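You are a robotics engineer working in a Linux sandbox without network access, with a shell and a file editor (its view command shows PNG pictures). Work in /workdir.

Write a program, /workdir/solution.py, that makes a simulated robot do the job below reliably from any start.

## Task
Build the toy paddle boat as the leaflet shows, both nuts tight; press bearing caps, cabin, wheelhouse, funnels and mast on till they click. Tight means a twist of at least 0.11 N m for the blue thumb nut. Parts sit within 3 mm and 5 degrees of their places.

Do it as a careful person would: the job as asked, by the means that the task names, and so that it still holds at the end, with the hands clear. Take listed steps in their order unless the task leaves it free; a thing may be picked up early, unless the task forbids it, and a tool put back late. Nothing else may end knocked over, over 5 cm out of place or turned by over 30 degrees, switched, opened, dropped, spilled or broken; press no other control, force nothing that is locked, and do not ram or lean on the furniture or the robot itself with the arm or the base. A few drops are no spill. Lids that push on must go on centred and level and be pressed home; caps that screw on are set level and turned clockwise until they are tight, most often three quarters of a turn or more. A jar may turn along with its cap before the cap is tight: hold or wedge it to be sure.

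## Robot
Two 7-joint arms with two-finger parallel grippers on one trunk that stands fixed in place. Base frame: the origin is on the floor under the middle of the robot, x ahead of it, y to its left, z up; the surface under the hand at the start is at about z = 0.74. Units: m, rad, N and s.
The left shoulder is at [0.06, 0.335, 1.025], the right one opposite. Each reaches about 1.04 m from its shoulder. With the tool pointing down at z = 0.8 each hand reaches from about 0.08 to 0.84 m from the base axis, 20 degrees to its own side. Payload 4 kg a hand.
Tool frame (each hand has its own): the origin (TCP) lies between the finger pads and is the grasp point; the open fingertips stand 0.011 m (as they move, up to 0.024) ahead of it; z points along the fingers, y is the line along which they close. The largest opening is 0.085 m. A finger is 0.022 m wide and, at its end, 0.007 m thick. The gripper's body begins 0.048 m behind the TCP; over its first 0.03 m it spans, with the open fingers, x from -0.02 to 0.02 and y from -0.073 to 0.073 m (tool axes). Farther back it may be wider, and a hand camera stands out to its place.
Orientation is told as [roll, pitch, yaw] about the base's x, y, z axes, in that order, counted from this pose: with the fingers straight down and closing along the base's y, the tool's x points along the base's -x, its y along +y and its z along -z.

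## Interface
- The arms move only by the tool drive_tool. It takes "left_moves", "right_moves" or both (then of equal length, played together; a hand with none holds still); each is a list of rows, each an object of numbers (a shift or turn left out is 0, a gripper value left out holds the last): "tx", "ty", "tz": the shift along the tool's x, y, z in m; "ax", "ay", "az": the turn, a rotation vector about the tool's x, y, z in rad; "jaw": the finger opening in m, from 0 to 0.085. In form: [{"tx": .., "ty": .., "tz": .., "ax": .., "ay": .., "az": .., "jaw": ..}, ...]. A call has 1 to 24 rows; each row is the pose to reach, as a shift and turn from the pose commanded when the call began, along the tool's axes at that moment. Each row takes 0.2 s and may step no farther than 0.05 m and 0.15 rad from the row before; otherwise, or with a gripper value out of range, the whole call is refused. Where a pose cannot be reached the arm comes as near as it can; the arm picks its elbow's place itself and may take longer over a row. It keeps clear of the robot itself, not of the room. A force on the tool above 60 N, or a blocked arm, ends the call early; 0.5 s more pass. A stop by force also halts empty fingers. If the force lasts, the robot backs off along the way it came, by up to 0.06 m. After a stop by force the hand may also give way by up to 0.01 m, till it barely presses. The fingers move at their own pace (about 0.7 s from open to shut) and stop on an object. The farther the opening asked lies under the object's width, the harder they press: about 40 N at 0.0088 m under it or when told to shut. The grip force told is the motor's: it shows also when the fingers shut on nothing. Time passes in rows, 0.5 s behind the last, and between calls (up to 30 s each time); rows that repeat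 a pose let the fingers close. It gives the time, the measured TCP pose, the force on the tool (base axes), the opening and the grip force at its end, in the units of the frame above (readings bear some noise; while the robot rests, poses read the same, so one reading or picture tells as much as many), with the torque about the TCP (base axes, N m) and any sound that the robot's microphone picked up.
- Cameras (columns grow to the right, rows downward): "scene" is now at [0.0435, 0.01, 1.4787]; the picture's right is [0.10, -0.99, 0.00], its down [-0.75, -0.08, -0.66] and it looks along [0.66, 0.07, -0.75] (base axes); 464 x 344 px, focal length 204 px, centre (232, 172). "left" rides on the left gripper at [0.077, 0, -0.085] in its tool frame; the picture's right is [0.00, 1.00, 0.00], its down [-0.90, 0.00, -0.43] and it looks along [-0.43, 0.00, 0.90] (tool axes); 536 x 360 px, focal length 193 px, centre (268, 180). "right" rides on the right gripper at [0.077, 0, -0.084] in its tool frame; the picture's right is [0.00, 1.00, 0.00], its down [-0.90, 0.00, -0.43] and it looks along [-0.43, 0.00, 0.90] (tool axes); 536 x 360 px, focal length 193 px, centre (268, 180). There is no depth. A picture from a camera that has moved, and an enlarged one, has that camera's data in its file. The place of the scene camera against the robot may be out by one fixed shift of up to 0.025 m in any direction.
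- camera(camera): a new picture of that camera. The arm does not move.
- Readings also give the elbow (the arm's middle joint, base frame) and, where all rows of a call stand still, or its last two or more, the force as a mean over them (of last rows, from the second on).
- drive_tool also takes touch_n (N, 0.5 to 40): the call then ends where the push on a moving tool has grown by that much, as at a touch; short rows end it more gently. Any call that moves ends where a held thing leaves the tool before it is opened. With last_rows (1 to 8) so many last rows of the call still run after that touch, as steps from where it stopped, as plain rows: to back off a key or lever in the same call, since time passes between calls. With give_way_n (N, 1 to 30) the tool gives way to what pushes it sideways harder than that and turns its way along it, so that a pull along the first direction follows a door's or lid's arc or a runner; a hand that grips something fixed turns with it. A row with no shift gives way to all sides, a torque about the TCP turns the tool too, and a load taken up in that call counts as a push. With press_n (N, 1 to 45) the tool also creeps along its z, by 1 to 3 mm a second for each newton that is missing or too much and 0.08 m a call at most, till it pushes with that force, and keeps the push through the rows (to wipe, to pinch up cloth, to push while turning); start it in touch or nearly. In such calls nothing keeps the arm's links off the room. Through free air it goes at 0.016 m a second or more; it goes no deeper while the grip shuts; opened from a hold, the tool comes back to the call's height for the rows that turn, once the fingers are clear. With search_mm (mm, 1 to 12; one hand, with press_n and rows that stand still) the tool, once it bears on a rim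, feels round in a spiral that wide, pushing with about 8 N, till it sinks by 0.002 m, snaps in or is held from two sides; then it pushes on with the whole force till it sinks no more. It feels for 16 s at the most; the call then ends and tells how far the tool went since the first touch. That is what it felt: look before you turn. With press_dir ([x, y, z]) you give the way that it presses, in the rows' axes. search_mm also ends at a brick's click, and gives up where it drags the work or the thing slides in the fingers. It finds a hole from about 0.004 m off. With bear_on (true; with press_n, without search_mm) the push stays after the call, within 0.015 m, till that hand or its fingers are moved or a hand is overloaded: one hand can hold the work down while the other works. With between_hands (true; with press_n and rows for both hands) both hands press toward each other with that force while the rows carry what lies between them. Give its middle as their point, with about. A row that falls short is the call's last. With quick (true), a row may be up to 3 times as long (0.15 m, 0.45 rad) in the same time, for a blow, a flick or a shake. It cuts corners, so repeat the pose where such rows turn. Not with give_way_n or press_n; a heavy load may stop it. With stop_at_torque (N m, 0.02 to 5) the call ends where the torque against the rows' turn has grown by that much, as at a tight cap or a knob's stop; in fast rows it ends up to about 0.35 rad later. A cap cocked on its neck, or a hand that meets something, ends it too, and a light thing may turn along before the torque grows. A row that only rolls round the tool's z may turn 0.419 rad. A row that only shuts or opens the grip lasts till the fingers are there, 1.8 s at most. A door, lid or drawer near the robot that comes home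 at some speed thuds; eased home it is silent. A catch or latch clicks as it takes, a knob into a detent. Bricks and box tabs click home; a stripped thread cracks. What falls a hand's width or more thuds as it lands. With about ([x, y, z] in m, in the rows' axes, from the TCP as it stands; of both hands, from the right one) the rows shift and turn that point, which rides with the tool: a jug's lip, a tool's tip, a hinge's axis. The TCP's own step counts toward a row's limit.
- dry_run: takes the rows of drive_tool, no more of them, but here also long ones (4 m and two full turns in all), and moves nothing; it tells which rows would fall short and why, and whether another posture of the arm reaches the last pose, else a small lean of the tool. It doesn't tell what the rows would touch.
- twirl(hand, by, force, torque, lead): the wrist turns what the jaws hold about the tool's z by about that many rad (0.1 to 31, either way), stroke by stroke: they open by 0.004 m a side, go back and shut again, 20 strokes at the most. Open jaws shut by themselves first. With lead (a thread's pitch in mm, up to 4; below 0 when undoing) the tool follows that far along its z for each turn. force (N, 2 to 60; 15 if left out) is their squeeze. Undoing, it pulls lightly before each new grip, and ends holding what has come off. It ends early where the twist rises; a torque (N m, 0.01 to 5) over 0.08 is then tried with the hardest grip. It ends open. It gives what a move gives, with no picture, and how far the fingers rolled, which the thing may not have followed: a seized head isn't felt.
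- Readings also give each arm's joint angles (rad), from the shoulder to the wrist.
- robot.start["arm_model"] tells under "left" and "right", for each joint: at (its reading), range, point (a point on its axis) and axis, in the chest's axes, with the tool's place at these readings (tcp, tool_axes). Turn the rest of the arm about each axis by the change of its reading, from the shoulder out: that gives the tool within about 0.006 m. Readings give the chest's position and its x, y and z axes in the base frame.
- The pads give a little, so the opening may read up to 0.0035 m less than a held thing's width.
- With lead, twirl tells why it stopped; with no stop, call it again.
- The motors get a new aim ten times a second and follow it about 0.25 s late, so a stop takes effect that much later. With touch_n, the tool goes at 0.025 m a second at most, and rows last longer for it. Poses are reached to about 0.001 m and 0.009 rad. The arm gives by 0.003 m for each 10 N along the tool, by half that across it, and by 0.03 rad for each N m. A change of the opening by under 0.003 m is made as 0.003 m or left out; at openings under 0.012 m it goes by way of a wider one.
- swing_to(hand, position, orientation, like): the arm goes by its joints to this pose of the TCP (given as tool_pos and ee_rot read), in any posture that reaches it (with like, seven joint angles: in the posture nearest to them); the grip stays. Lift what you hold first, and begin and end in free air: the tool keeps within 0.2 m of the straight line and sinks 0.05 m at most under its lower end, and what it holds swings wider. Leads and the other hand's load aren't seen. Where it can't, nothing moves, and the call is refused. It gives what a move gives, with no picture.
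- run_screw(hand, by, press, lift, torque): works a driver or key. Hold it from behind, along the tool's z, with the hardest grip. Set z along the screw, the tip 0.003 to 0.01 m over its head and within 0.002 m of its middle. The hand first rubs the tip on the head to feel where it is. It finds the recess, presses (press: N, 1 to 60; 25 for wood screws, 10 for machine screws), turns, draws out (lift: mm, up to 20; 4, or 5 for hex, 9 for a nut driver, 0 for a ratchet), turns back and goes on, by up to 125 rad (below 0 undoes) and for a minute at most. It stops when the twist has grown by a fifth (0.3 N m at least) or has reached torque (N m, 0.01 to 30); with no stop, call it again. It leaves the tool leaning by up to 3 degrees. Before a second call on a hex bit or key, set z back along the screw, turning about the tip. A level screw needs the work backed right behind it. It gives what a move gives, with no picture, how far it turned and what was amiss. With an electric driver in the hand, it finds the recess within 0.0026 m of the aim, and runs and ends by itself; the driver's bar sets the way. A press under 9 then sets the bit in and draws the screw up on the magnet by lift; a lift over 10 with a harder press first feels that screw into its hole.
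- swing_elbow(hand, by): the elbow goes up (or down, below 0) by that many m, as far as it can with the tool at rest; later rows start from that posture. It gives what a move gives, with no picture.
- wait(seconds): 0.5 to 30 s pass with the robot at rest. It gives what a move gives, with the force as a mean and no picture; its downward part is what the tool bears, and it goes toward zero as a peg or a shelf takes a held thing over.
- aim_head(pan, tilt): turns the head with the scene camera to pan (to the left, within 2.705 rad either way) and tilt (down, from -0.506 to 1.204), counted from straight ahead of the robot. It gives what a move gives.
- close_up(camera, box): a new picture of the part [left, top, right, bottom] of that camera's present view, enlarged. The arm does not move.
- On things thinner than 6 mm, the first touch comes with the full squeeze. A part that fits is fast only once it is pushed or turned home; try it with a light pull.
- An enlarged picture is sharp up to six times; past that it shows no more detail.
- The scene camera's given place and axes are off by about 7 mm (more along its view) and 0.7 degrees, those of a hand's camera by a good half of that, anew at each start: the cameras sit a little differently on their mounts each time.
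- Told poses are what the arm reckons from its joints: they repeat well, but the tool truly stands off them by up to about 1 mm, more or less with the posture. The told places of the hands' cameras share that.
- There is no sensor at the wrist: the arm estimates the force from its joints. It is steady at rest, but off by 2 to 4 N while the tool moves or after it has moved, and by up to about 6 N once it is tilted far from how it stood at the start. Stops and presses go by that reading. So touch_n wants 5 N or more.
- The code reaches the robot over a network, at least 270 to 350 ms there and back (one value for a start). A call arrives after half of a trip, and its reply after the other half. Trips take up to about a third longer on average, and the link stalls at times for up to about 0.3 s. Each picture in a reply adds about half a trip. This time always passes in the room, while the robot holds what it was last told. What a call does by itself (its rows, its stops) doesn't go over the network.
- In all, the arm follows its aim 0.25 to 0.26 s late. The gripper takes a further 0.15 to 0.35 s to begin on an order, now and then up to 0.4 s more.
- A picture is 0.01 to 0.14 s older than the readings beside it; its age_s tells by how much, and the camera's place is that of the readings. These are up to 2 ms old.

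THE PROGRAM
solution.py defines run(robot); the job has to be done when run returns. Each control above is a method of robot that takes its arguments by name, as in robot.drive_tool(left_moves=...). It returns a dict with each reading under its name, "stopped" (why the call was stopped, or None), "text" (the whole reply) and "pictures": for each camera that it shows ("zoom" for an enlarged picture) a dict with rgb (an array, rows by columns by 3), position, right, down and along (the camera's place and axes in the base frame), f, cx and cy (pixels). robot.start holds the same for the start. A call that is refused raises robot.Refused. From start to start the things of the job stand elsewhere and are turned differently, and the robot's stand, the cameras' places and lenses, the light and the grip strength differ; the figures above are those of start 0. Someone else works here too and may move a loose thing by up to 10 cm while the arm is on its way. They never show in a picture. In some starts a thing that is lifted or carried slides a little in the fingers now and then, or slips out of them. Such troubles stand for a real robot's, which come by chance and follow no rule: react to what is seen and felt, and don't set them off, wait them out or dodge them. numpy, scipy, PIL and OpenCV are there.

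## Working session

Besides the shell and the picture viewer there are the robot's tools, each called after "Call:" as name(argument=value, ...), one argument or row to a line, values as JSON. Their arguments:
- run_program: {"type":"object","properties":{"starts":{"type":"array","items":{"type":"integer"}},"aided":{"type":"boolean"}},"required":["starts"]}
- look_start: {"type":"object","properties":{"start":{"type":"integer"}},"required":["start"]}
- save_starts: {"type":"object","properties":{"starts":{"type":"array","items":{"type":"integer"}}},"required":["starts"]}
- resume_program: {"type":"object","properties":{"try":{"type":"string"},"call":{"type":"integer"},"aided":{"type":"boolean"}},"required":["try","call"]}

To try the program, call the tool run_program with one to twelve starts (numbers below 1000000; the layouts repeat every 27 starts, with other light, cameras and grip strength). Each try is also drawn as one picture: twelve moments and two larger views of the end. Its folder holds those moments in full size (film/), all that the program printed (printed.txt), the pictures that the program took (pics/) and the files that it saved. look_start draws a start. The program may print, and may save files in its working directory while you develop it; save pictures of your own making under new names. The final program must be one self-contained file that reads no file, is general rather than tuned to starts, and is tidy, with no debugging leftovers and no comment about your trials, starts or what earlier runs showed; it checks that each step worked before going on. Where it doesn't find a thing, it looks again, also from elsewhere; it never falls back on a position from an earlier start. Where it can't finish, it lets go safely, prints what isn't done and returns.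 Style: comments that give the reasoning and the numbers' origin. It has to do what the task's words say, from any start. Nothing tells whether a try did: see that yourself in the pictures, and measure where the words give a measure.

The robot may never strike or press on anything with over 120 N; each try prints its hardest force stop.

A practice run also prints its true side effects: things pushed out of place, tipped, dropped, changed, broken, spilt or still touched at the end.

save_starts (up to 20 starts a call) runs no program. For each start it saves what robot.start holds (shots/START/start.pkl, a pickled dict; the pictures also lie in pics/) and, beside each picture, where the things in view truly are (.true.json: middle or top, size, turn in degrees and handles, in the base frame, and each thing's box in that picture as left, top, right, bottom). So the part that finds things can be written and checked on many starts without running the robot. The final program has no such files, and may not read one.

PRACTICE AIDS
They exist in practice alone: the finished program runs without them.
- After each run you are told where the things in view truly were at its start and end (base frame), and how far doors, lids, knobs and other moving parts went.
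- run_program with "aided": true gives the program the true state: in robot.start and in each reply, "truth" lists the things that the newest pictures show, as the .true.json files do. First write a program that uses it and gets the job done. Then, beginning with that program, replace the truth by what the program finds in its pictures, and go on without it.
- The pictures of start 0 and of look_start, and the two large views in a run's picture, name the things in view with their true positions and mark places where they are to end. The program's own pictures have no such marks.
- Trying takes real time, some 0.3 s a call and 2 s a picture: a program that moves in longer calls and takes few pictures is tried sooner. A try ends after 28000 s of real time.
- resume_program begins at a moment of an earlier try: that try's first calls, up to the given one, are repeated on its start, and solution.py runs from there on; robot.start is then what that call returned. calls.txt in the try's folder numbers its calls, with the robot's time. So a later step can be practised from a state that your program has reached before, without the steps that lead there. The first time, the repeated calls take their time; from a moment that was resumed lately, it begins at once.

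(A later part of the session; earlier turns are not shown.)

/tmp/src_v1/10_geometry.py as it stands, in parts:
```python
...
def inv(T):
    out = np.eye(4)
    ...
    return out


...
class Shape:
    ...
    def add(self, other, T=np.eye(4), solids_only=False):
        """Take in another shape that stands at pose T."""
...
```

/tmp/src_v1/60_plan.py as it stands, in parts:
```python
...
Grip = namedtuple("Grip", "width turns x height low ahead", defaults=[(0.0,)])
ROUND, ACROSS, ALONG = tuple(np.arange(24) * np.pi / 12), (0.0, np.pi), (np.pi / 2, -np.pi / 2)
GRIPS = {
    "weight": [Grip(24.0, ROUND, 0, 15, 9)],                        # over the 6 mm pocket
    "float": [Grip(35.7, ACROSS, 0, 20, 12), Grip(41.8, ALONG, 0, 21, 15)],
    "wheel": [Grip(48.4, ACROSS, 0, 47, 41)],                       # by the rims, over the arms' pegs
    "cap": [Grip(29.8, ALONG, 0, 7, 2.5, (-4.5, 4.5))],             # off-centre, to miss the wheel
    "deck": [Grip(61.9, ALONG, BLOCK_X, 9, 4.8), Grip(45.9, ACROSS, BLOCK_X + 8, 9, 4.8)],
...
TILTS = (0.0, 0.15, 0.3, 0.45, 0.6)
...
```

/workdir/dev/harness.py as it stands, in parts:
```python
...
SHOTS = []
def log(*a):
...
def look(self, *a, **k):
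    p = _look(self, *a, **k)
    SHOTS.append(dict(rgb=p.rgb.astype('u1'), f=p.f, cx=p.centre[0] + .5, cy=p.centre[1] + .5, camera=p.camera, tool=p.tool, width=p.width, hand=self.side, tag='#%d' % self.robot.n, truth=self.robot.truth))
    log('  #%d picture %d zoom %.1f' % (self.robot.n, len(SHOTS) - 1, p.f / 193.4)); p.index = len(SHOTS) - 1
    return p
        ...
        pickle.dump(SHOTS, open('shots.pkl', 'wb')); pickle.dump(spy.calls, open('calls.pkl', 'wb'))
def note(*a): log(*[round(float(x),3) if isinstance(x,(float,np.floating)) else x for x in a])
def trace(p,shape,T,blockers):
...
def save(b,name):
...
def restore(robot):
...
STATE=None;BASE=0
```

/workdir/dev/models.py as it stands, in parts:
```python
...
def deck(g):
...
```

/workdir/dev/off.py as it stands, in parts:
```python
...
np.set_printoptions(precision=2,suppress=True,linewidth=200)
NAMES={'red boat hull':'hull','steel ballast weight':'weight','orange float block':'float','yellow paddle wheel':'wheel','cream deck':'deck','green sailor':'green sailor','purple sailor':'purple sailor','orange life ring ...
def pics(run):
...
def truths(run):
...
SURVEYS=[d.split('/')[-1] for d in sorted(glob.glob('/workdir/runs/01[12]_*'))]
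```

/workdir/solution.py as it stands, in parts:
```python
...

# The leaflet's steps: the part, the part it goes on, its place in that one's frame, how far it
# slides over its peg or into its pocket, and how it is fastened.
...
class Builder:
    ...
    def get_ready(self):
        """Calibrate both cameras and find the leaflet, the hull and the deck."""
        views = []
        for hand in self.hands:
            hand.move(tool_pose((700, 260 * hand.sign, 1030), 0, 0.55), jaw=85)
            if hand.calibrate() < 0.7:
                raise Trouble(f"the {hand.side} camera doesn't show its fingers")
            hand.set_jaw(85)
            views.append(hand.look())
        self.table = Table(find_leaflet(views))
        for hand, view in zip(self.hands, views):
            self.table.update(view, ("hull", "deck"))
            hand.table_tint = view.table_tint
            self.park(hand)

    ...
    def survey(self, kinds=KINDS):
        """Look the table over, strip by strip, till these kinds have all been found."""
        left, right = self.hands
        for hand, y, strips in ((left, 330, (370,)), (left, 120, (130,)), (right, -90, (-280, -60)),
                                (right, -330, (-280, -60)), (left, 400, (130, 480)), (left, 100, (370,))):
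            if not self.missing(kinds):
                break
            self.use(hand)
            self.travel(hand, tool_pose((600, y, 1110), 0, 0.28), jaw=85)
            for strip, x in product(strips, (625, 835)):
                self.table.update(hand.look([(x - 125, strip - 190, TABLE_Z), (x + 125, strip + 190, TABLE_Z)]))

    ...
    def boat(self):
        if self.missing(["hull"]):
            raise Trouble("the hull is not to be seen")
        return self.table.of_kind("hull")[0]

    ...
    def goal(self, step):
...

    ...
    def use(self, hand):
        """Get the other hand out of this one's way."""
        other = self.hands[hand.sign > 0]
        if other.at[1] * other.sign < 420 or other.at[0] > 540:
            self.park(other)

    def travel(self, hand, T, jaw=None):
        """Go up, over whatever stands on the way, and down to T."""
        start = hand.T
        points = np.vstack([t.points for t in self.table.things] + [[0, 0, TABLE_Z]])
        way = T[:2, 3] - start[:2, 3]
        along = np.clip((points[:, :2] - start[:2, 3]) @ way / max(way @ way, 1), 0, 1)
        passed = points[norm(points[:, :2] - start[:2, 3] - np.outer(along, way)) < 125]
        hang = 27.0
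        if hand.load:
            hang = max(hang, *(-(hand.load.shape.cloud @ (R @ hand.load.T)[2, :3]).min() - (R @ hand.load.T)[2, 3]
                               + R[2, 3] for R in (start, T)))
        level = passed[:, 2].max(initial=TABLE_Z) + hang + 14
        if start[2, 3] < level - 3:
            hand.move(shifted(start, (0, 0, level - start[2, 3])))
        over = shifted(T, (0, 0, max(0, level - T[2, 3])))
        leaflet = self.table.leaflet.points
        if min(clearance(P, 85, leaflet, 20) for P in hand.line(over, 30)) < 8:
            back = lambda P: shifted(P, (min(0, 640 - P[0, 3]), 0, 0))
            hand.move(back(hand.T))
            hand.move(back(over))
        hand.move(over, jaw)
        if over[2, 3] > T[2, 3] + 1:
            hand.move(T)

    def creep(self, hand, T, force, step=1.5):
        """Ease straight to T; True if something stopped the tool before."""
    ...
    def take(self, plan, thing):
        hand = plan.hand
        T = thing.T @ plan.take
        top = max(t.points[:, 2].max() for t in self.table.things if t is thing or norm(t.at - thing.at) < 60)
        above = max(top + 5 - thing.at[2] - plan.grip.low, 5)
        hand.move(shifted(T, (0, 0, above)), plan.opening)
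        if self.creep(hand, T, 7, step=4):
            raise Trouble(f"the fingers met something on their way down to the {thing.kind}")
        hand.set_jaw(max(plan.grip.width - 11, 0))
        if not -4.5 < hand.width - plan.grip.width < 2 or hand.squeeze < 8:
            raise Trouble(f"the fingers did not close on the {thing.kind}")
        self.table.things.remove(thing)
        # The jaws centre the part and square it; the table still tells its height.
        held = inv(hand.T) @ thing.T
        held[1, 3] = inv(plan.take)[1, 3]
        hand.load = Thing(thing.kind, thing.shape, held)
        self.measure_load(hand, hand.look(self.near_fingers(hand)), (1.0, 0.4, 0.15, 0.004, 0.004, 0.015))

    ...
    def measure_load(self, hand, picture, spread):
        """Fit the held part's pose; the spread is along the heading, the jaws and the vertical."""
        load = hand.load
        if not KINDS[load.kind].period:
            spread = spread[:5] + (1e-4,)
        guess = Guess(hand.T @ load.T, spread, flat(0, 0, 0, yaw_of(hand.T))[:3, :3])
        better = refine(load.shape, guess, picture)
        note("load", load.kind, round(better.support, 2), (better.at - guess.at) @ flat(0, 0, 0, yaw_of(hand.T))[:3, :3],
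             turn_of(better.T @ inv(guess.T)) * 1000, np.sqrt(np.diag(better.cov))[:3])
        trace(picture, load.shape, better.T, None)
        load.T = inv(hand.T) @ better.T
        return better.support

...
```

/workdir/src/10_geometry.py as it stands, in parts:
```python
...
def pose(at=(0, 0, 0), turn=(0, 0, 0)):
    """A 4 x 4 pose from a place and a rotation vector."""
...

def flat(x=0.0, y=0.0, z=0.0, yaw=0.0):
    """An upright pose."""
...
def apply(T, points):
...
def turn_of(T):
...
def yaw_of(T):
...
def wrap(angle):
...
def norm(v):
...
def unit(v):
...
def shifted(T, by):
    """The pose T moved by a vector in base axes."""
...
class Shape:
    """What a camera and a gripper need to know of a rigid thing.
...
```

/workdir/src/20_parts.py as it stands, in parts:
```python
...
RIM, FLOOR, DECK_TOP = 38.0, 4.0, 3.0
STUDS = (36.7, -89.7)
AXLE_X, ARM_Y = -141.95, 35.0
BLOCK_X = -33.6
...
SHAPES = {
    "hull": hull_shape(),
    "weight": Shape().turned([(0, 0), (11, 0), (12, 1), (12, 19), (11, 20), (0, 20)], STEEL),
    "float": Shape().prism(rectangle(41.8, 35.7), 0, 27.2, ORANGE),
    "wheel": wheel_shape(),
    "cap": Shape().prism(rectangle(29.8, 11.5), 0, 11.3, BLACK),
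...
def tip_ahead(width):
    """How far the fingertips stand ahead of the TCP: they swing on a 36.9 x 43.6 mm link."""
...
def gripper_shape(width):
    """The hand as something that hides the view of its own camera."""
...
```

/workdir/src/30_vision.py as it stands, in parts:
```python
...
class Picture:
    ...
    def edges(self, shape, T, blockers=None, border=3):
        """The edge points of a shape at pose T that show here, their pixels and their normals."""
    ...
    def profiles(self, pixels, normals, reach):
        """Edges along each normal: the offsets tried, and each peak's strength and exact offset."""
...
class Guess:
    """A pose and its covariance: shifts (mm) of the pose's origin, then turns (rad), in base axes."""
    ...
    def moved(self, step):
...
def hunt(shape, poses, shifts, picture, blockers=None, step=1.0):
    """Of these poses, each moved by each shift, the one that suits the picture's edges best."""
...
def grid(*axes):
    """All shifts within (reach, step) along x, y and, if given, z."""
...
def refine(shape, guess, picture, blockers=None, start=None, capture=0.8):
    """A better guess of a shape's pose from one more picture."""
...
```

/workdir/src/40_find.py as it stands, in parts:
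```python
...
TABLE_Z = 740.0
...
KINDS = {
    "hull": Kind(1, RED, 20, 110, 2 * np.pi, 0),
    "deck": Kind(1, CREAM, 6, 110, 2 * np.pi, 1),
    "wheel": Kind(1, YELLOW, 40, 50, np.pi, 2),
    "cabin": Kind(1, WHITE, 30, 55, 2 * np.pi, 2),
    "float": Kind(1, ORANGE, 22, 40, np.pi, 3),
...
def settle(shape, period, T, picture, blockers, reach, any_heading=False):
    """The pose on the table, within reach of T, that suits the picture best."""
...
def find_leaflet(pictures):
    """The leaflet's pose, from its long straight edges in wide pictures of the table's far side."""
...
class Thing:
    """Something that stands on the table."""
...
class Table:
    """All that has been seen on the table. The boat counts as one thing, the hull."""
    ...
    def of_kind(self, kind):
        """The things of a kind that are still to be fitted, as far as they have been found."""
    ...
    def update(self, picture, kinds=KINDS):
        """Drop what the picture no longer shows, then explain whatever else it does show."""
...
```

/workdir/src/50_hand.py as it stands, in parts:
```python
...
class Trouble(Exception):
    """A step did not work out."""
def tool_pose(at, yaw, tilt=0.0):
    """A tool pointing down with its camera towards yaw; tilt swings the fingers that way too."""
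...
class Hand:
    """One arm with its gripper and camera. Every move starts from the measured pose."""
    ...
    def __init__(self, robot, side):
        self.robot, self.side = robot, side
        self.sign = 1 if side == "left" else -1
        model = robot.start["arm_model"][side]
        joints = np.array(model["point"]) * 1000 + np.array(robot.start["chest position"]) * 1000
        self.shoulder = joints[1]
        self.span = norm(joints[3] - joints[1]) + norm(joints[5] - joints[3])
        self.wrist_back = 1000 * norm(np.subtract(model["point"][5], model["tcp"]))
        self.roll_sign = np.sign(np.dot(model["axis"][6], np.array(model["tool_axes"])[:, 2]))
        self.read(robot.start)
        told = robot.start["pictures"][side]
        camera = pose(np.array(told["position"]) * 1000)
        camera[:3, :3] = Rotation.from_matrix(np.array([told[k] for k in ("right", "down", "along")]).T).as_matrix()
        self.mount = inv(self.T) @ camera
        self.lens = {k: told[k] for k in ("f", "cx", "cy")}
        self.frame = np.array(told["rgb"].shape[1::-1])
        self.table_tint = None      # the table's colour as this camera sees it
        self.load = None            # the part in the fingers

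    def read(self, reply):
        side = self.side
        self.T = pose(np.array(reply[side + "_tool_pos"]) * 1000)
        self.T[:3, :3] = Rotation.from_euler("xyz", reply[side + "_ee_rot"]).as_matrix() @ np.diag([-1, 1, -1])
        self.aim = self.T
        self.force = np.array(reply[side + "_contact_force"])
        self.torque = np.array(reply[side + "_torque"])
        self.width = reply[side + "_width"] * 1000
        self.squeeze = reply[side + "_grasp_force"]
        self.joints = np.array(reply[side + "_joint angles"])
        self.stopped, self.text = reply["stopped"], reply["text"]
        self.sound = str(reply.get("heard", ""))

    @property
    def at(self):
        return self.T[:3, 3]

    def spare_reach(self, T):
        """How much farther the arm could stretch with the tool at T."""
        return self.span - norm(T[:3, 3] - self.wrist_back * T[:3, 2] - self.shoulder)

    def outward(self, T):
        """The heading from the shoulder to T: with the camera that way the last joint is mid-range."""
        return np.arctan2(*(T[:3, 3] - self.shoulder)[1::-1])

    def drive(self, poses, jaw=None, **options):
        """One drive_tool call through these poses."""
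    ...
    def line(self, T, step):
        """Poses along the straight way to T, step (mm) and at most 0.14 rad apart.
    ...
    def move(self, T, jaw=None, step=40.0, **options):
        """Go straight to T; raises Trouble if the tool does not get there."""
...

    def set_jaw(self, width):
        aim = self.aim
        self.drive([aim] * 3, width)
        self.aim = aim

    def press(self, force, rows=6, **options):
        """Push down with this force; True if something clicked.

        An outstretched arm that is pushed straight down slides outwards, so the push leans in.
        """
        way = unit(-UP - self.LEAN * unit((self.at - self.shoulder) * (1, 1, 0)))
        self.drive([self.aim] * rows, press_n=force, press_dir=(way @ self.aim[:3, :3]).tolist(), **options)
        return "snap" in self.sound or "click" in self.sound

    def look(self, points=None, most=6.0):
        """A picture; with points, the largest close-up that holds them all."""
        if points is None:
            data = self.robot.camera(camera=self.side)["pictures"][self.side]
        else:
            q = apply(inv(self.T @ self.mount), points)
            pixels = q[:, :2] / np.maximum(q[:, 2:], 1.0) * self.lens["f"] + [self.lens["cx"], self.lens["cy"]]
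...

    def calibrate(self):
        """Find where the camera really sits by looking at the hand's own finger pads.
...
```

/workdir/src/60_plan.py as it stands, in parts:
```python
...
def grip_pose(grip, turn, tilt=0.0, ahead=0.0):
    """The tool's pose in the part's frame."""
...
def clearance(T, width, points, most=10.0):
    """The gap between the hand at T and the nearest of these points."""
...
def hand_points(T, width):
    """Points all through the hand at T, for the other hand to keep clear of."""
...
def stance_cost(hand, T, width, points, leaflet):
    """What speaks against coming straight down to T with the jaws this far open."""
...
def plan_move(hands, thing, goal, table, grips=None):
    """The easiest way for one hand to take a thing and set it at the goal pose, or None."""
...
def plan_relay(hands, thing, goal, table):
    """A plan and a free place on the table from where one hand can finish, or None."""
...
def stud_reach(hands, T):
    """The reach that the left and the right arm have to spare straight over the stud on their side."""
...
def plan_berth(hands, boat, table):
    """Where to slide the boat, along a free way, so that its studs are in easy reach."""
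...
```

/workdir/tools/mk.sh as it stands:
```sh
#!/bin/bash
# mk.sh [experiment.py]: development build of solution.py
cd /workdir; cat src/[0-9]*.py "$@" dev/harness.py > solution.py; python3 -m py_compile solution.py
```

```bash
cd /workdir && cat > src/70_build.py <<'E'


# ---------------------------------------------------------------- building

# The leaflet's steps: the part, the part it goes on, its place in that one's frame, how far it
# slides over its peg or into its pocket, how it is fastened, and how far over its place it
# comes to rest before that.
Step = namedtuple("Step", "kind on place travel fit rest", defaults=[0.0])
STEPS = [
    Step("weight", "hull", flat(4.6, 22, FLOOR), 6, "set"),
    Step("weight", "hull", flat(4.6, -22, FLOOR), 6, "set"),
    Step("float", "hull", flat(-45.5, 0, FLOOR), 7, "set"),
    Step("wheel", "hull", flat(AXLE_X, 0, 31 - 26.6), 10, "set"),
    Step("cap", "hull", flat(AXLE_X, ARM_Y, 37.8), 5.5, "click", 0.5),
    Step("cap", "hull", flat(AXLE_X, -ARM_Y, 37.8), 5.5, "click", 0.5),
    Step("deck", "hull", flat(0, 0, RIM), 16, "set"),
    Step("nut", "deck", flat(STUDS[0], 0, DECK_TOP), 13, "screw", 6.0),
    Step("nut", "deck", flat(STUDS[1], 0, DECK_TOP), 13, "screw", 6.0),
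    Step("purple sailor", "deck", flat(15.5, 31, DECK_TOP), 8, "set"),
    Step("green sailor", "deck", flat(15.5, -31, DECK_TOP), 8, "set"),
    Step("ring", "deck", flat(72.7, 0, DECK_TOP), 10.5, "set"),
    Step("cabin", "deck", flat(BLOCK_X, 0, DECK_TOP), 10, "click", 1.0),
    Step("wheelhouse", "cabin", flat(17, 0, 33), 8, "click", 1.0),
    Step("funnel", "cabin", flat(-21.2, 14.1, 33), 9.5, "click", 1.0),
    Step("funnel", "cabin", flat(-21.2, -14.1, 33), 9.5, "click", 1.0),
    Step("mast", "wheelhouse", flat(-3, 0, 27), 8, "click", 1.0),
]
TIGHT = 0.2     # N m: the 0.11 asked for, and a margin for the wrist's estimate


class Builder:
    def __init__(self, robot):
        self.robot = robot
        self.hands = [Hand(robot, "left"), Hand(robot, "right")]
        self.table = None
        self.fitted = [("hull", np.eye(4))]     # kind and place in the boat's frame

    def other(self, hand):
        return self.hands[hand.sign > 0]

    # ------------------------------------------------------------ looking round

    def get_ready(self):
        """Calibrate both cameras and find the leaflet, the hull and the deck."""
        views = []
        for hand in self.hands:
            hand.move(tool_pose((700, 260 * hand.sign, 1030), 0, 0.55), jaw=85)
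            if hand.calibrate() < 0.7:
                raise Trouble(f"the {hand.side} camera doesn't show its fingers")
            hand.set_jaw(85)
            views.append(hand.look())
        self.table = Table(find_leaflet(views))
        for hand, view in zip(self.hands, views):
            self.table.update(view, ("hull", "deck"))
            hand.table_tint = view.table_tint
            self.park(hand)

    def missing(self, kinds):
        return [kind for kind in kinds if len(self.table.of_kind(kind)) < self.table.left[kind]]

    def survey(self, kinds=KINDS):
        """Look the table over, strip by strip, till these kinds have all been found."""
        left, right = self.hands
        for hand, y, strips in ((left, 330, (370,)), (left, 120, (130,)), (right, -90, (-280, -60)),
                                (right, -330, (-280, -60)), (left, 400, (130, 480)), (left, 100, (370,))):
            if not self.missing(kinds):
                break
            self.use(hand)
            self.travel(hand, tool_pose((600, y, 1110), 0, 0.28), jaw=85)
            self.table.update(hand.look(), self.missing(("hull", "deck")))
            for strip, x in product(strips, (625, 835)):
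                self.table.update(hand.look([(x - 125, strip - 190, TABLE_Z), (x + 125, strip + 190, TABLE_Z)]))
        note("survey", self.missing(KINDS), [(t.kind, round(float(t.score), 2), t.at[:2].round().tolist()) for t in self.table.things])

    def find(self, kind):
        self.survey(["hull", kind])
        if not self.table.of_kind(kind):
            raise Trouble(f"the {kind} is not to be seen")
        return self.table.of_kind(kind)

    @property
    def boat(self):
        if self.missing(["hull"]):
            raise Trouble("the hull is not to be seen")
        return self.table.of_kind("hull")[0]

    def place_of(self, step):
        """Where a step's part belongs, in the boat's frame."""
        return next(T for kind, T in self.fitted if kind == step.on) @ step.place

    def hiders(self, hand, picture):
        """Both hands and the held part, as things that block a picture."""
        other = self.other(hand)
        more = Shape().add(gripper_shape(other.width), other.T)
        if hand.load:
            more.add(hand.load.shape, hand.T @ hand.load.T, solids_only=True)
        return [picture.hand, more]

    def locate_boat(self, hand):
        """Measure the boat's pose afresh; it shifts a little with every push."""
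        boat = self.boat
        picture = hand.look(boat.points)
        blockers = self.hiders(hand, picture)
        T = settle(boat.shape, 2 * np.pi, boat.T, picture, blockers, 8)
        seen = refine(boat.shape, Guess(T, (2, 2, 0.3, 0.002, 0.002, 0.02)), picture, blockers)
        note("boat", seen.support, seen.at, yaw_of(seen.T), seen.at - boat.at, turn_of(seen.T)[:2] * 1000)
        trace(picture, boat.shape, seen.T, blockers)
        if seen.support < 0.5:
            raise Trouble("the boat is not where it was")
        boat.T = flat(*seen.at[:2], TABLE_Z, yaw_of(seen.T))

    def locate_fitted(self, hand, picture, kind, place, spread):
        """Fit one of the boat's parts in a picture, starting from its place on the boat."""
        rest = Shape()
        for other, T in self.fitted:
            if other != kind or norm(T[:3, 3] - place[:3, 3]) > 10:
                rest.add(SHAPES[other], self.boat.T @ T, solids_only=True)
        blockers = self.hiders(hand, picture) + [rest]
        guess = Guess(self.boat.T @ place, spread[:5] + (spread[5] if KINDS[kind].period else 1e-4,))
        start = hunt(SHAPES[kind], [guess.T], grid(*((2 * s, 0.7) for s in spread[:3])), picture, blockers, 0.7)
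        seen = refine(SHAPES[kind], guess, picture, blockers, start)
        note("fitted", kind, seen.support, seen.at - guess.at, turn_of(seen.T @ inv(guess.T)) * 1000)
        trace(picture, SHAPES[kind], seen.T, blockers)
        return seen

    # ------------------------------------------------------------ moving

    def park(self, hand):
        if hand.at[1] * hand.sign < 420 or hand.at[0] > 540:
            self.travel(hand, tool_pose((520, 430 * hand.sign, 1010), 0, 0.1))

    def use(self, hand):
        """Get the other hand out of this one's way."""
        self.park(self.other(hand))

    def travel(self, hand, T, jaw=None):
        """Go up, over whatever stands on the way, and down to T."""
        start, points = hand.T, self.table.points()
        way = T[:2, 3] - start[:2, 3]
        along = np.clip((points[:, :2] - start[:2, 3]) @ way / max(way @ way, 1), 0, 1)
        passed = points[norm(points[:, :2] - start[:2, 3] - np.outer(along, way)) < 125]
        hang = 27.0     # of the fingertips below the TCP
        if hand.load:
            hang = max(hang, *(P[2, 3] - apply(P, hand.load.points)[:, 2].min() for P in (start, T)))
        level = passed[:, 2].max(initial=TABLE_Z) + hang + 14
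        if start[2, 3] < level - 3:
            hand.move(shifted(start, (0, 0, level - start[2, 3])))
        over = shifted(T, (0, 0, max(0, level - T[2, 3])))
        leaflet = self.table.leaflet.points
        if min(clearance(P, 85, leaflet, 20) for P in hand.line(over, 30)) < 8:
            for P in (hand.T, over):
                hand.move(shifted(P, (min(0, 640 - P[0, 3]), 0, 0)))
        hand.move(over, jaw)
        if over[2, 3] > T[2, 3] + 1:
            hand.move(T)

    def over_boat(self, hand, T):
        """T, raised till the hand and its load clear the boat wherever that stands."""
        lowest = apply(T, hand.load.points)[:, 2].min() if hand.load else T[2, 3] - 27
        return shifted(T, (0, 0, max(30, self.boat.points[:, 2].max() + 14 - lowest)))

    def hold_boat(self, hand, spots, busy):
        """Bear down on one of these spots of the boat, well clear of the other hand's poses."""
        points, leaflet = self.table.points(), self.table.leaflet.points
        busy = np.vstack([hand_points(T, 45) for T in busy])

        def cost(T):
            gap = min(clearance(shifted(T, (0, 0, up)), 0, busy, 60) for up in (0, 40, 80))
            return stance_cost(hand, T, 0, points, leaflet) + 4 * norm(T[:2, 2]) + 200 / gap if gap > 12 else np.inf

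        T = min((self.boat.T @ grip_pose(Grip(0, None, (x, y, z + 5), z), turn, tilt)
                 for (x, y, z), turn, tilt in product(spots, ROUND, TILTS[::2])), key=cost)
        note("hold", hand.side, cost(T), apply(inv(self.boat.T), T[:3, 3]), "yaw", yaw_of(T), "tilt", norm(T[:2, 2]))
        if not np.isfinite(cost(T)):
            raise Trouble(f"the {hand.side} hand finds no room to hold the boat")
        self.travel(hand, shifted(T, (0, 0, 60)), jaw=0)
        hand.move(shifted(T, (0, 0, 6)))
        if not hand.creep(shifted(T, (0, 0, -5)), 5) or abs(hand.at[2] - T[2, 3]) > 4:
            raise Trouble("the holding hand did not land on the boat")
        hand.press(20, bear_on=True)

    def unhold(self, hand):
        hand.move(shifted(hand.T, (0, 0, 70)))
        self.park(hand)

    # ------------------------------------------------------------ taking a part

    def inspect(self, hand, thing):
        """Look round a thing from close by; False if it or a neighbour has been moved."""
        before = [t for t in self.table.things if norm(t.at - thing.at) < 110]
        self.table.update(hand.look(thing.at + grid((110, 110), (110, 110))))
        after = [t for t in self.table.things if norm(t.at - thing.at) < 100]
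        if thing not in after or any(all(norm(t.at - b.at) > 5 for b in before) for t in after):
            note("changed", thing.kind, thing in after, [(t.kind, round(float(t.score), 2), t.at[:2].round().tolist()) for t in after if t not in before])
            return False
        picture = hand.look(thing.points)
        blockers = self.table.blockers(picture, thing.at, [t for t in self.table.things if t is not thing])
        seen = []
        # Front and back of the cabin and the wheelhouse differ only in white pegs on white roofs.
        for turn in (0, np.pi) if thing.kind in ("cabin", "wheelhouse") else (0,):
            T = settle(thing.shape, KINDS[thing.kind].period, thing.T @ flat(yaw=turn), picture, blockers, 4)
            _, pixels, normals = picture.edges(thing.shape, T, blockers)
            strength, offsets = picture.profiles(pixels, normals, 3)
            faint = (strength * (np.abs(offsets) < 1.5)).max(1)
            seen.append(((faint / (faint + 2)).mean(), T))
        note("inspect", thing.kind, [(round(float(s), 3), T[:3, 3] - thing.at, round(float(yaw_of(T)), 2)) for s, T in seen])
        heading, thing.T = yaw_of(thing.T), max(seen, key=lambda s: s[0])[1]
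        trace(picture, thing.shape, thing.T, blockers)
        return abs(wrap(yaw_of(thing.T) - heading)) < 0.2

    def grasp(self, plan):
        """From over a thing, come down and close the fingers on it."""
        hand, thing, grip = plan.hand, plan.thing, plan.grip
        T = thing.T @ plan.take
        points = self.table.points()
        top = points[norm(points[:, :2] - T[:2, 3]) < grip.width / 2 + 30, 2].max()
        hand.move(shifted(T, (0, 0, max(top + 5 - thing.at[2] - grip.low, 5))), plan.opening)
        if hand.creep(T, 7, step=4):
            raise Trouble(f"the fingers met something on their way down to the {thing.kind}")
        hand.set_jaw(max(grip.width - 11, 0))
        if not -3 < hand.width - grip.width < 2 or hand.squeeze < 8:
            raise Trouble(f"the fingers did not close on the {thing.kind}")

    def take(self, kind, goal):
        """Pick up a part of this kind so that it can be set at the goal; gives the plan."""
        for _ in range(8):
            things = self.find(kind)
            plans = [plan_move(self.hands, thing, goal(), self.table) for thing in things]
            plan, relay = min(filter(None, plans), key=lambda p: p.cost, default=None), None
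            if not plan:
                plan, relay = next(filter(None, (plan_relay(self.hands, t, goal(), self.table) for t in things)),
                                   (None, None))
            if not plan:
                raise Trouble(f"no hand can bring the {kind} to its place")
            hand, thing = plan.hand, plan.thing
            note("plan", kind, hand.side, plan.cost, plan.grip.width, plan.opening, "tilt", norm(plan.take[:2, 2]), "yaw", yaw_of(thing.T @ plan.take), yaw_of(goal() @ plan.put), "relay", relay is not None)
            self.use(hand)
            self.travel(hand, shifted(thing.T @ plan.take, (0, 0, 70)), jaw=max(plan.opening, 60))
            if not self.inspect(hand, thing):
                continue
            self.grasp(plan)
            self.table.things.remove(thing)
            # The jaws centre the part; the table still tells its height.
            held = inv(hand.T) @ thing.T
            held[1, 3] = inv(plan.take)[1, 3]
            hand.load, hand.home = Thing(kind, thing.shape, held), thing.T
            self.measure_load(hand, hand.look(self.near_load(hand)), (1.0, 0.4, 0.15, 0.004, 0.004, 0.015))
            # From here on the part counts as held the way it is to be put down.
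            turn = plan.take @ inv(plan.put)
            hand.load.T, hand.home = hand.load.T @ turn, hand.home @ turn
            if relay is None:
                return plan
            self.set_down(hand, relay)
        raise Trouble(f"the {kind} doesn't stay where it was seen")

    def near_load(self, hand, room=7):
        points = apply(hand.T, hand.load.points)
        return np.vstack([points + room, points - room])

    def measure_load(self, hand, picture, spread):
        """Fit the held part's pose; the spread is along the heading, the jaws and the vertical."""
        load = hand.load
        axes = flat(yaw=yaw_of(hand.T))[:3, :3]
        spin = spread[5] if KINDS[load.kind].period else 1e-4
        T = hand.T @ load.T
        seen = refine(load.shape, Guess(T, spread[:5] + (spin,), axes), picture)
        # It may have slid along the pads or swivelled between them.
        pads = hand.T @ pose((0, 0, tip_ahead(hand.width) - 6))
        poses = [pads @ pose(turn=(0, turn, 0)) @ inv(pads) @ T for turn in np.arange(-6, 7) * 0.05]
        start = hunt(load.shape, poses, grid((8, 0.8), (0, 1), (8, 0.8)) @ axes.T, picture, step=0.8)
        slid = refine(load.shape, Guess(start, (2, 0.3, 2, 0.004, 0.05, spin), axes), picture)
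        for g in (seen, slid): note("load", load.kind, g.support, (g.at - T[:3, 3]) @ axes, turn_of(g.T @ inv(T)) @ axes * 1000, np.sqrt(np.diag(g.cov))[:3])
        if slid.support > seen.support + 0.08:
            seen = slid
        trace(picture, load.shape, seen.T, None)
        if seen.support < 0.4:
            raise Trouble(f"the {load.kind} is not in the fingers as it should be")
        load.T = inv(hand.T) @ seen.T

    def let_go(self, hand):
        hand.set_jaw(hand.width + 5)
        hand.load = None
        hand.move(shifted(hand.T, (0, 0, 45)))

    def set_down(self, hand, T):
        """Put the held part on the table at T."""
        load = hand.load
        down = T @ inv(load.T)
        self.travel(hand, shifted(down, (0, 0, 12)))
        hand.creep(shifted(down, (0, 0, -4)), 5)
        self.table.things.append(Thing(load.kind, load.shape, T, Table.SURE))
        self.let_go(hand)

    def shift_boat(self):
        """Slide the boat nearer if an upright hand can hardly reach one of its studs."""
        boat = self.find("hull")[0]
        note("spare", stud_reach(self.hands, boat.T))
        if stud_reach(self.hands, boat.T).min() > 35:
            return
        berth = plan_berth(self.hands, boat, self.table)
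        note("berth", berth[:3, 3], yaw_of(berth), stud_reach(self.hands, berth))
        if stud_reach(self.hands, berth).min() < stud_reach(self.hands, boat.T).min() + 10:
            return
        plan = plan_move(self.hands, boat, berth, self.table, None if self.table.left["deck"] else DECKED_HULL_GRIPS)
        if not plan:
            return
        hand = plan.hand
        self.use(hand)
        self.travel(hand, self.over_boat(hand, boat.T @ plan.take), jaw=60)
        self.locate_boat(hand)
        self.grasp(plan)
        hand.move(berth @ inv(boat.T) @ hand.aim, step=8)
        boat.T = berth
        self.let_go(hand)
        self.locate_boat(hand)

    # ------------------------------------------------------------ fitting a part

    def aim(self, hand, step):
        """From a close look, the tool pose that puts the held part in its place."""
        place = self.place_of(step)
        seat = apply(self.boat.T @ place, grid((18, 18), (18, 18)))
        picture = hand.look(np.vstack([self.near_load(hand), seat]))
        self.measure_load(hand, picture, (0.3, 0.15, 0.5, 0.004, 0.004, 0.004))
        base = self.locate_fitted(hand, picture, step.on, place @ inv(step.place), (0.7, 0.7, 0.15, 0.001, 0.001, 0.005))
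        return base.T @ step.place @ inv(hand.load.T)

    def lower(self, hand, step, seated):
        """Ease the part over its peg or into its pocket; True once it has gone down all the way."""
        hand.sound = ""
        hand.move(shifted(seated, (0, 0, step.travel + 14)))
        hand.move(shifted(seated, (0, 0, step.travel + 3)))
        note("off", hand.at - seated[:3, 3], turn_of(hand.T @ inv(seated)) * 1000)
        touched = hand.creep(shifted(seated, (0, 0, -4)), 5)
        note("depth", step.kind, touched, hand.at - seated[:3, 3])
        if touched and hand.at[2] - seated[2, 3] > step.rest + 2.5:
            hand.press(9, search_mm=3)
            hand.press(2)
            note("search", step.kind, hand.at - seated[:3, 3])
        return touched and hand.at[2] - seated[2, 3] <= step.rest + 2.5

    def press_home(self, hand, step, seated):
        for force in (10, 16, 23, 30, 38, 45):
            if hand.clicked:
                break
            hand.press(force)
            note("press", step.kind, force, hand.at - seated[:3, 3])
        hand.press(2)
        if not hand.clicked:
            raise Trouble(f"the {step.kind} did not click")

    def fit(self, step):
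        """Bring a part, put it in its place, and press it home if it is one that clicks."""
        place = self.place_of(step)
        hand = self.take(step.kind, lambda: self.boat.T @ place).hand
        holder = None

        def view(height):
            T = shifted(self.boat.T @ place @ inv(hand.load.T), (0, 0, height))
            # The deck is so large that it hides the hull unless it is held back.
            return shifted(T, -90 * unit(T[:3, 0] * (1, 1, 0))) if step.kind == "deck" else T

        self.travel(hand, self.over_boat(hand, view(0)))
        self.locate_boat(hand)
        if step.kind == "cap":      # the stern's arms overhang, so a push on them would tip the hull
            holder = self.other(hand)
            self.hold_boat(holder, [(68, 0, FLOOR)], [view(0), hand.T])
        for _ in range(3):
            hand.move(view(step.travel + 22))
            seated = self.aim(hand, step)
            if self.lower(hand, step, seated):
                break
            hand.move(shifted(hand.T, (0, 0, 25)))
            self.locate_boat(hand)
        else:
            raise Trouble(f"the {step.kind} doesn't go down into its place")
        if step.fit == "click":
            self.press_home(hand, step, seated)
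        self.let_go(hand)
        if holder:
            self.unhold(holder)
        place = shifted(place, (0, 0, step.rest)) if step.fit == "screw" else place
        picture = hand.look(apply(self.boat.T @ place, SHAPES[step.kind].cloud * 1.3))
        self.locate_fitted(hand, picture, step.kind, place, (1.5, 1.5, 1.0, 0.02, 0.02, 0.02))
        self.fitted.append((step.kind, self.place_of(step)))
        self.table.left[step.kind] -= 1
        self.boat.shape = self.table.shapes["hull"] = Shape().add(self.boat.shape).add(SHAPES[step.kind], self.place_of(step))

    def tighten(self, step):
        """Run a nut down with the hand on its side of the boat while the other one holds the boat."""
        self.shift_boat()
        place, grip = self.place_of(step), GRIPS["nut"][0]
        side = (self.boat.T @ place)[1, 3] - apply(self.boat.T, (np.mean(STUDS), 0, 0))[1]
        hand = self.hands[int(side < 0)]

        def stance(at):
            # The strokes run clockwise from here, so the camera stays on the side away from the other hand.
            T = grip_pose(grip, hand.outward(flat(*at)) + 1.05 + 1.3 * hand.sign)
            return shifted(T, at)

        self.use(hand)
        self.travel(hand, self.over_boat(hand, stance((self.boat.T @ place)[:3, 3])), jaw=40)
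        self.locate_boat(hand)
        T = stance((self.boat.T @ place)[:3, 3])
        spots = [(-92, -28), (-92, 28)] if place[0, 3] > 0 else [(70, -24), (70, 24), (91, 0)]
        self.hold_boat(self.other(hand), [(x, y, RIM + DECK_TOP) for x, y in spots],
                       [T @ pose((0, 0, -up), (0, 0, roll)) for roll in np.linspace(0, 2.7, 7) for up in (0, 30)])
        height = step.rest
        for _ in range(10):
            hand.move(shifted(T, (0, 0, 20)), jaw=grip.width + 10)
            picture = hand.look(apply(self.boat.T @ place, grid((22, 22), (22, 22), (20, 20))))
            nut = self.locate_fitted(hand, picture, "nut", shifted(place, (0, 0, height)), (1.5, 1.5, 1.5, 0.004, 0.004, 0))
            height = nut.at[2] - (self.boat.T @ place)[2, 3]
            T = stance(nut.at)
            if hand.creep(T, 7, step=4):
                raise Trouble("the fingers met something on their way down to the nut")
            reply = self.robot.twirl(hand=hand.side, by=15, force=15, torque=TIGHT, lead=1)
            hand.read(reply)
            note("twirl", height, reply["fingers rolled"], hand.at - T[:3, 3], yaw_of(T), yaw_of(hand.T))
            hand.move(shifted(hand.T, (0, 0, 20)))
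            if hand.stopped is None and "rose" in str(reply["stopped"]) and reply["fingers rolled"] < 0.3 and height < 1.2:
                self.unhold(self.other(hand))
                return
            height = max(0, height - reply["fingers rolled"] / (2 * np.pi))
        raise Trouble("the nut does not get tight")

    # ------------------------------------------------------------ the whole job

    def recover(self):
        """Free both hands, putting back what they hold, and forget what was seen."""
        for hand in self.hands:
            hand.set_jaw(None)
            if hand.load and hand.squeeze > 8 and hand.width > 5:
                hand.move(shifted(hand.T, (0, 0, 25)))
                self.set_down(hand, hand.home)
            elif hand.at[2] < 950:
                hand.load = None
                if hand.width > 2:
                    hand.set_jaw(hand.width + 4)
                hand.move(shifted(hand.T, (0, 0, 70)))
        for hand in self.hands:
            self.park(hand)
        self.table.things = []
        self.survey()

    def persist(self, action, *arguments):
        for attempts_left in reversed(range(4)):
            try:
                return action(*arguments)
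            except Trouble as trouble:
                note("TROUBLE", trouble)
                if not attempts_left:
                    raise
                print(f"Trying again: {trouble}.")
                self.recover()
E
cat > dev/full.py <<'E'
def go(b,first=0,last=99):
    for k,step in list(enumerate(STEPS))[first:last]:
        note('=== step',k,step.kind)
        b.persist(b.fit,step)
        if step.fit=='screw':
            save(b,'nut set %d'%k);b.persist(b.tighten,step)
        save(b,'step %d'%k)
    for h in b.hands:b.park(h)
def run(robot):
    if STATE:
        b=restore(robot);go(b,len(b.fitted)-1)
    else:
        b=Builder(robot);b.get_ready();b.survey();save(b,'survey');b.persist(b.shift_boat);go(b)
E
python3 - <<'E'
def sub(f,a,b,n=1):
    s=open(f).read(); assert s.count(a)>=1,(f,a); open(f,'w').write(s.replace(a,b))
f='/workdir/src/50_hand.py'
sub(f,'''        self.read(robot.start)
''','''        self.sound = ""             # all that was heard during this hand's moves
        self.read(robot.start)
''')
sub(f,'''        self.load = None            # the part in the fingers
''','''        self.load = None            # the part in the fingers
        self.home = None            # where it was taken from
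''')
sub(f,'''        self.force = np.array(reply[side + "_contact_force"])
        self.torque = np.array(reply[side + "_torque"])
''','')
sub(f,'''        self.stopped, self.text = reply["stopped"], reply["text"]
        self.sound = str(reply.get("heard", ""))
''','''        self.stopped = reply["stopped"]
        self.sound += str(reply.get("heard", ""))
''')
sub(f,'''    def spare_reach''','''    @property
    def clicked(self):
        return "snap" in self.sound or "click" in self.sound

    def spare_reach''')
sub(f,'''        """Push down with this force; True if something clicked.
''','''        """Push down with this force.
''')
sub(f,'''        return "snap" in self.sound or "click" in self.sound

    def look''','''
    def look''')
sub(f,'''    def set_jaw''','''    def creep(self, T, force, step=1.5):
        """Ease straight to T; True if the tool touched something before it got there."""
        poses = self.line(T, step)
        while poses:
            self.drive(poses[:22] + [T] * (len(poses) <= 22), touch_n=force)
            if self.stopped:
                return True
            poses = poses[22:]
        return False

    def set_jaw''')
f='/workdir/dev/harness.py'
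sub(f,"tag='#%d' % self.robot.n","tag='#%d' % (self.robot.n+BASE)")
sub(f,"% (self.robot.n, len(SHOTS)","% (self.robot.n+BASE, len(SHOTS)")
sub(f,"def note(*a): log(","def note(*a): log('*',")
E
cat > dev/tplan.py <<'E'
exec(open('/workdir/dev/off.py').read())
def note(*a):pass
class R: pass
r=R();r.start=pickle.load(open('/workdir/shots/0/start.pkl','rb'))
hands=[Hand(r,'left'),Hand(r,'right')]
print([hands[0].spare_reach(pose((60+d,335,810),(np.pi,0,0))) for d in (660,700,730)])
for run in SURVEYS:
    o,oth=truths(run);P=pics(run)
    tb=Table(flat(930,50,740,0));tb.things=[Thing(k,SHAPES[k],T) for k,T in o]
    b=Builder.__new__(Builder);b.hands=hands;b.table=tb;b.fitted=[('hull',np.eye(4))]
    t=time.time();berth=plan_berth(hands,b.boat,tb)
    p=plan_move(hands,b.boat,berth,tb)
    print(run,b.boat.at[:2],round(yaw_of(b.boat.T),2),stud_reach(hands,b.boat.T),'->',berth[:2,3],round(yaw_of(berth),2),stud_reach(hands,berth),p and (p.hand.side,round(p.cost,1)),round(time.time()-t,1))
    if stud_reach(hands,b.boat.T).min()<35:b.boat.T=berth
    out=[]
    for st in STEPS:
        pl=[plan_move(hands,t,b.boat.T@b.place_of(st),tb) for t in tb.of_kind(st.kind)]
        p=min(filter(None,pl),key=lambda p:p.cost,default=None)
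        out.append('%s:%s'%(st.kind[:5],'-' if not pl else 'NONE' if not p else '%s%.0f/%.1f'%(p.hand.side[0],p.cost,norm(p.take[:2,2]))))
        if pl: tb.things.remove(p.thing if p else tb.of_kind(st.kind)[0])
        b.fitted.append((st.kind,b.place_of(st)));b.boat.shape=Shape().add(b.boat.shape).add(SHAPES[st.kind],b.place_of(st))
    print('    ',' '.join(out),round(time.time()-t,1))
E
python3 dev/tplan.py
```

```text
[np.float64(67.99242460581104), np.float64(28.3745582645696), np.float64(-1.3659473794672294)]
011_start0 [735.58  60.57] -1.29 [ 50.5  -45.68] -> [655.58  30.57] -1.29 [116.14  38.32] ('left', np.float64(3.6)) 1.3
     weigh:l4/0.1 weigh:l3/0.0 float:l4/0.0 wheel:l4/0.0 cap:l4/0.0 cap:l4/0.0 deck:r6/0.4 nut:r4/0.1 nut:l6/0.4 purpl:l5/0.3 green:r6/0.0 ring:r4/0.1 cabin:l5/0.3 wheel:l5/0.3 funne:r6/0.4 funne:- mast:- 13.3
012_start1 [698.81  41.88] -1.99 [20.74 16.29] -> [668.81  21.88] -1.54 [81.76 39.31] ('left', np.float64(4.3)) 2.1
     weigh:l5/0.1 weigh:l3/0.0 float:l4/0.0 wheel:l6/0.0 cap:l5/0.0 cap:l4/0.0 deck:r5/0.3 nut:r4/0.1 nut:r6/0.4 purpl:r7/0.3 green:r6/0.0 ring:r4/0.1 cabin:l6/0.4 wheel:l5/0.3 funne:r5/0.4 funne:r7/0.3 mast:- 15.0
012_start11 [685.94  32.28] -2.02 [26.86 32.79] -> [645.94  32.28] -2.02 [64.32 67.26] ('right', np.float64(4.4)) 0.3
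     weigh:l4/0.1 weigh:l3/0.0 float:l4/0.0 wheel:l7/0.0 cap:l7/0.1 cap:l7/0.4 deck:r6/0.4 nut:r3/0.0 nut:r5/0.4 purpl:r6/0.1 green:r5/0.0 ring:r2/0.0 cabin:l8/0.6 wheel:l6/0.4 funne:r5/0.3 funne:- mast:- 10.0
012_start13 [715.65  54.7 ] -1.69 [ 34.69 -12.18] -> [655.65  24.7 ] -1.84 [68.84 58.43] ('left', np.float64(4.3)) 0.4
     weigh:l4/0.1 weigh:l3/0.0 float:l4/0.0 wheel:l6/0.0 cap:l6/0.1 cap:l4/0.0 deck:r5/0.3 nut:r3/0.1 nut:r5/0.4 purpl:r7/0.3 green:r5/0.0 ring:r3/0.0 cabin:l5/0.3 wheel:l5/0.3 funne:r5/0.3 funne:- mast:- 10.3
012_start16 [673.88  46.44] -1.83 [59.59 31.87] -> [653.88  26.44] -1.83 [71.99 58.86] ('left', np.float64(4.4)) 0.3
     weigh:l4/0.1 weigh:l3/0.0 float:l5/0.0 wheel:l5/0.0 cap:l6/0.1 cap:l5/0.1 deck:r7/0.6 nut:r3/0.1 nut:r5/0.4 purpl:r6/0.3 green:r5/0.0 ring:r3/0.0 cabin:l5/0.3 wheel:l4/0.1 funne:r5/0.3 funne:r8/0.4 mast:- 10.8
012_start17 [681.09  60.72] -2.06 [36.85 23.63] -> [651.09  40.72] -2.06 [59.18 59.3 ] ('left', np.float64(4.5)) 0.3
     weigh:l4/0.1 weigh:l3/0.0 float:l4/0.0 wheel:l8/0.3 cap:l7/0.1 cap:l5/0.3 deck:r7/0.6 nut:r4/0.1 nut:r5/0.4 purpl:r6/0.1 green:r6/0.0 ring:r2/0.0 cabin:l8/0.4 wheel:l4/0.1 funne:r5/0.4 funne:- mast:- 8.7
012_start2 [663.81  38.2 ] -1.8 [69.62 43.65] -> [653.81  28.2 ] -1.8 [75.73 57.14] ('left', np.float64(4.3)) 0.3
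     weigh:l4/0.1 weigh:l3/0.0 float:l5/0.0 wheel:l5/0.0 cap:l6/0.1 cap:l4/0.0 deck:r6/0.4 nut:r4/0.1 nut:r6/0.4 purpl:r6/0.3 green:r6/0.1 ring:r3/0.0 cabin:l5/0.3 wheel:l10/0.6 funne:r5/0.4 funne:l7/0.6 mast:- 11.2
012_start4 [735.7  51.5] -1.95 [ -8.5  -21.22] -> [645.7  61.5] -2.1 [66.69 53.79] ('right', np.float64(6.0)) 0.5
     weigh:l3/0.0 weigh:l3/0.0 float:l4/0.0 wheel:l5/0.1 cap:l7/0.1 cap:l4/0.0 deck:r8/0.6 nut:r3/0.1 nut:r5/0.4 purpl:r6/0.3 green:r6/0.1 ring:r2/0.0 cabin:l6/0.4 wheel:l4/0.1 funne:r5/0.4 funne:- mast:- 10.2
012_start5 [711.48  63.5 ] -1.1 [ 87.53 -32.91] -> [621.48  63.5 ] -1.55 [138.64  59.41] ('left', np.float64(3.3)) 1.5
     weigh:l3/0.0 weigh:l3/0.0 float:l4/0.0 wheel:l4/0.0 cap:l4/0.0 cap:l5/0.1 deck:r5/0.3 nut:r4/0.1 nut:r6/0.3 purpl:r7/0.3 green:r4/0.0 ring:r3/0.0 cabin:l6/0.4 wheel:l7/0.6 funne:r5/0.3 funne:r7/0.3 mast:- 13.0
012_start7 [747.83  32.77] -1.43 [ 20.03 -39.26] -> [687.83   2.77] -1.13 [86.73 16.52] ('left', np.float64(4.4)) 1.9
     weigh:r7/0.3 weigh:l5/0.1 float:l4/0.1 wheel:l3/0.0 cap:l4/0.0 cap:l4/0.0 deck:r5/0.3 nut:l4/0.3 nut:l3/0.0 purpl:l6/0.3 green:r7/0.4 ring:l5/0.4 cabin:l5/0.3 wheel:l6/0.4 funne:r6/0.3 funne:- mast:- 18.2
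012_start9 [699.72  36.1 ] -1.36 [71.8  -0.43] -> [639.72  26.1 ] -1.36 [124.1   56.67] ('left', np.float64(3.2)) 0.3
     weigh:l4/0.1 weigh:l3/0.0 float:l3/0.0 wheel:l9/0.1 cap:l4/0.0 cap:l6/0.4 deck:r5/0.3 nut:r4/0.1 nut:r5/0.3 purpl:r7/0.3 green:r5/0.0 ring:r3/0.0 cabin:l6/0.4 wheel:l5/0.3 funne:r5/0.3 funne:- mast:- 11.0
```

```bash
cd /workdir && tools/mk.sh dev/full.py
```

```text
(no output)
```

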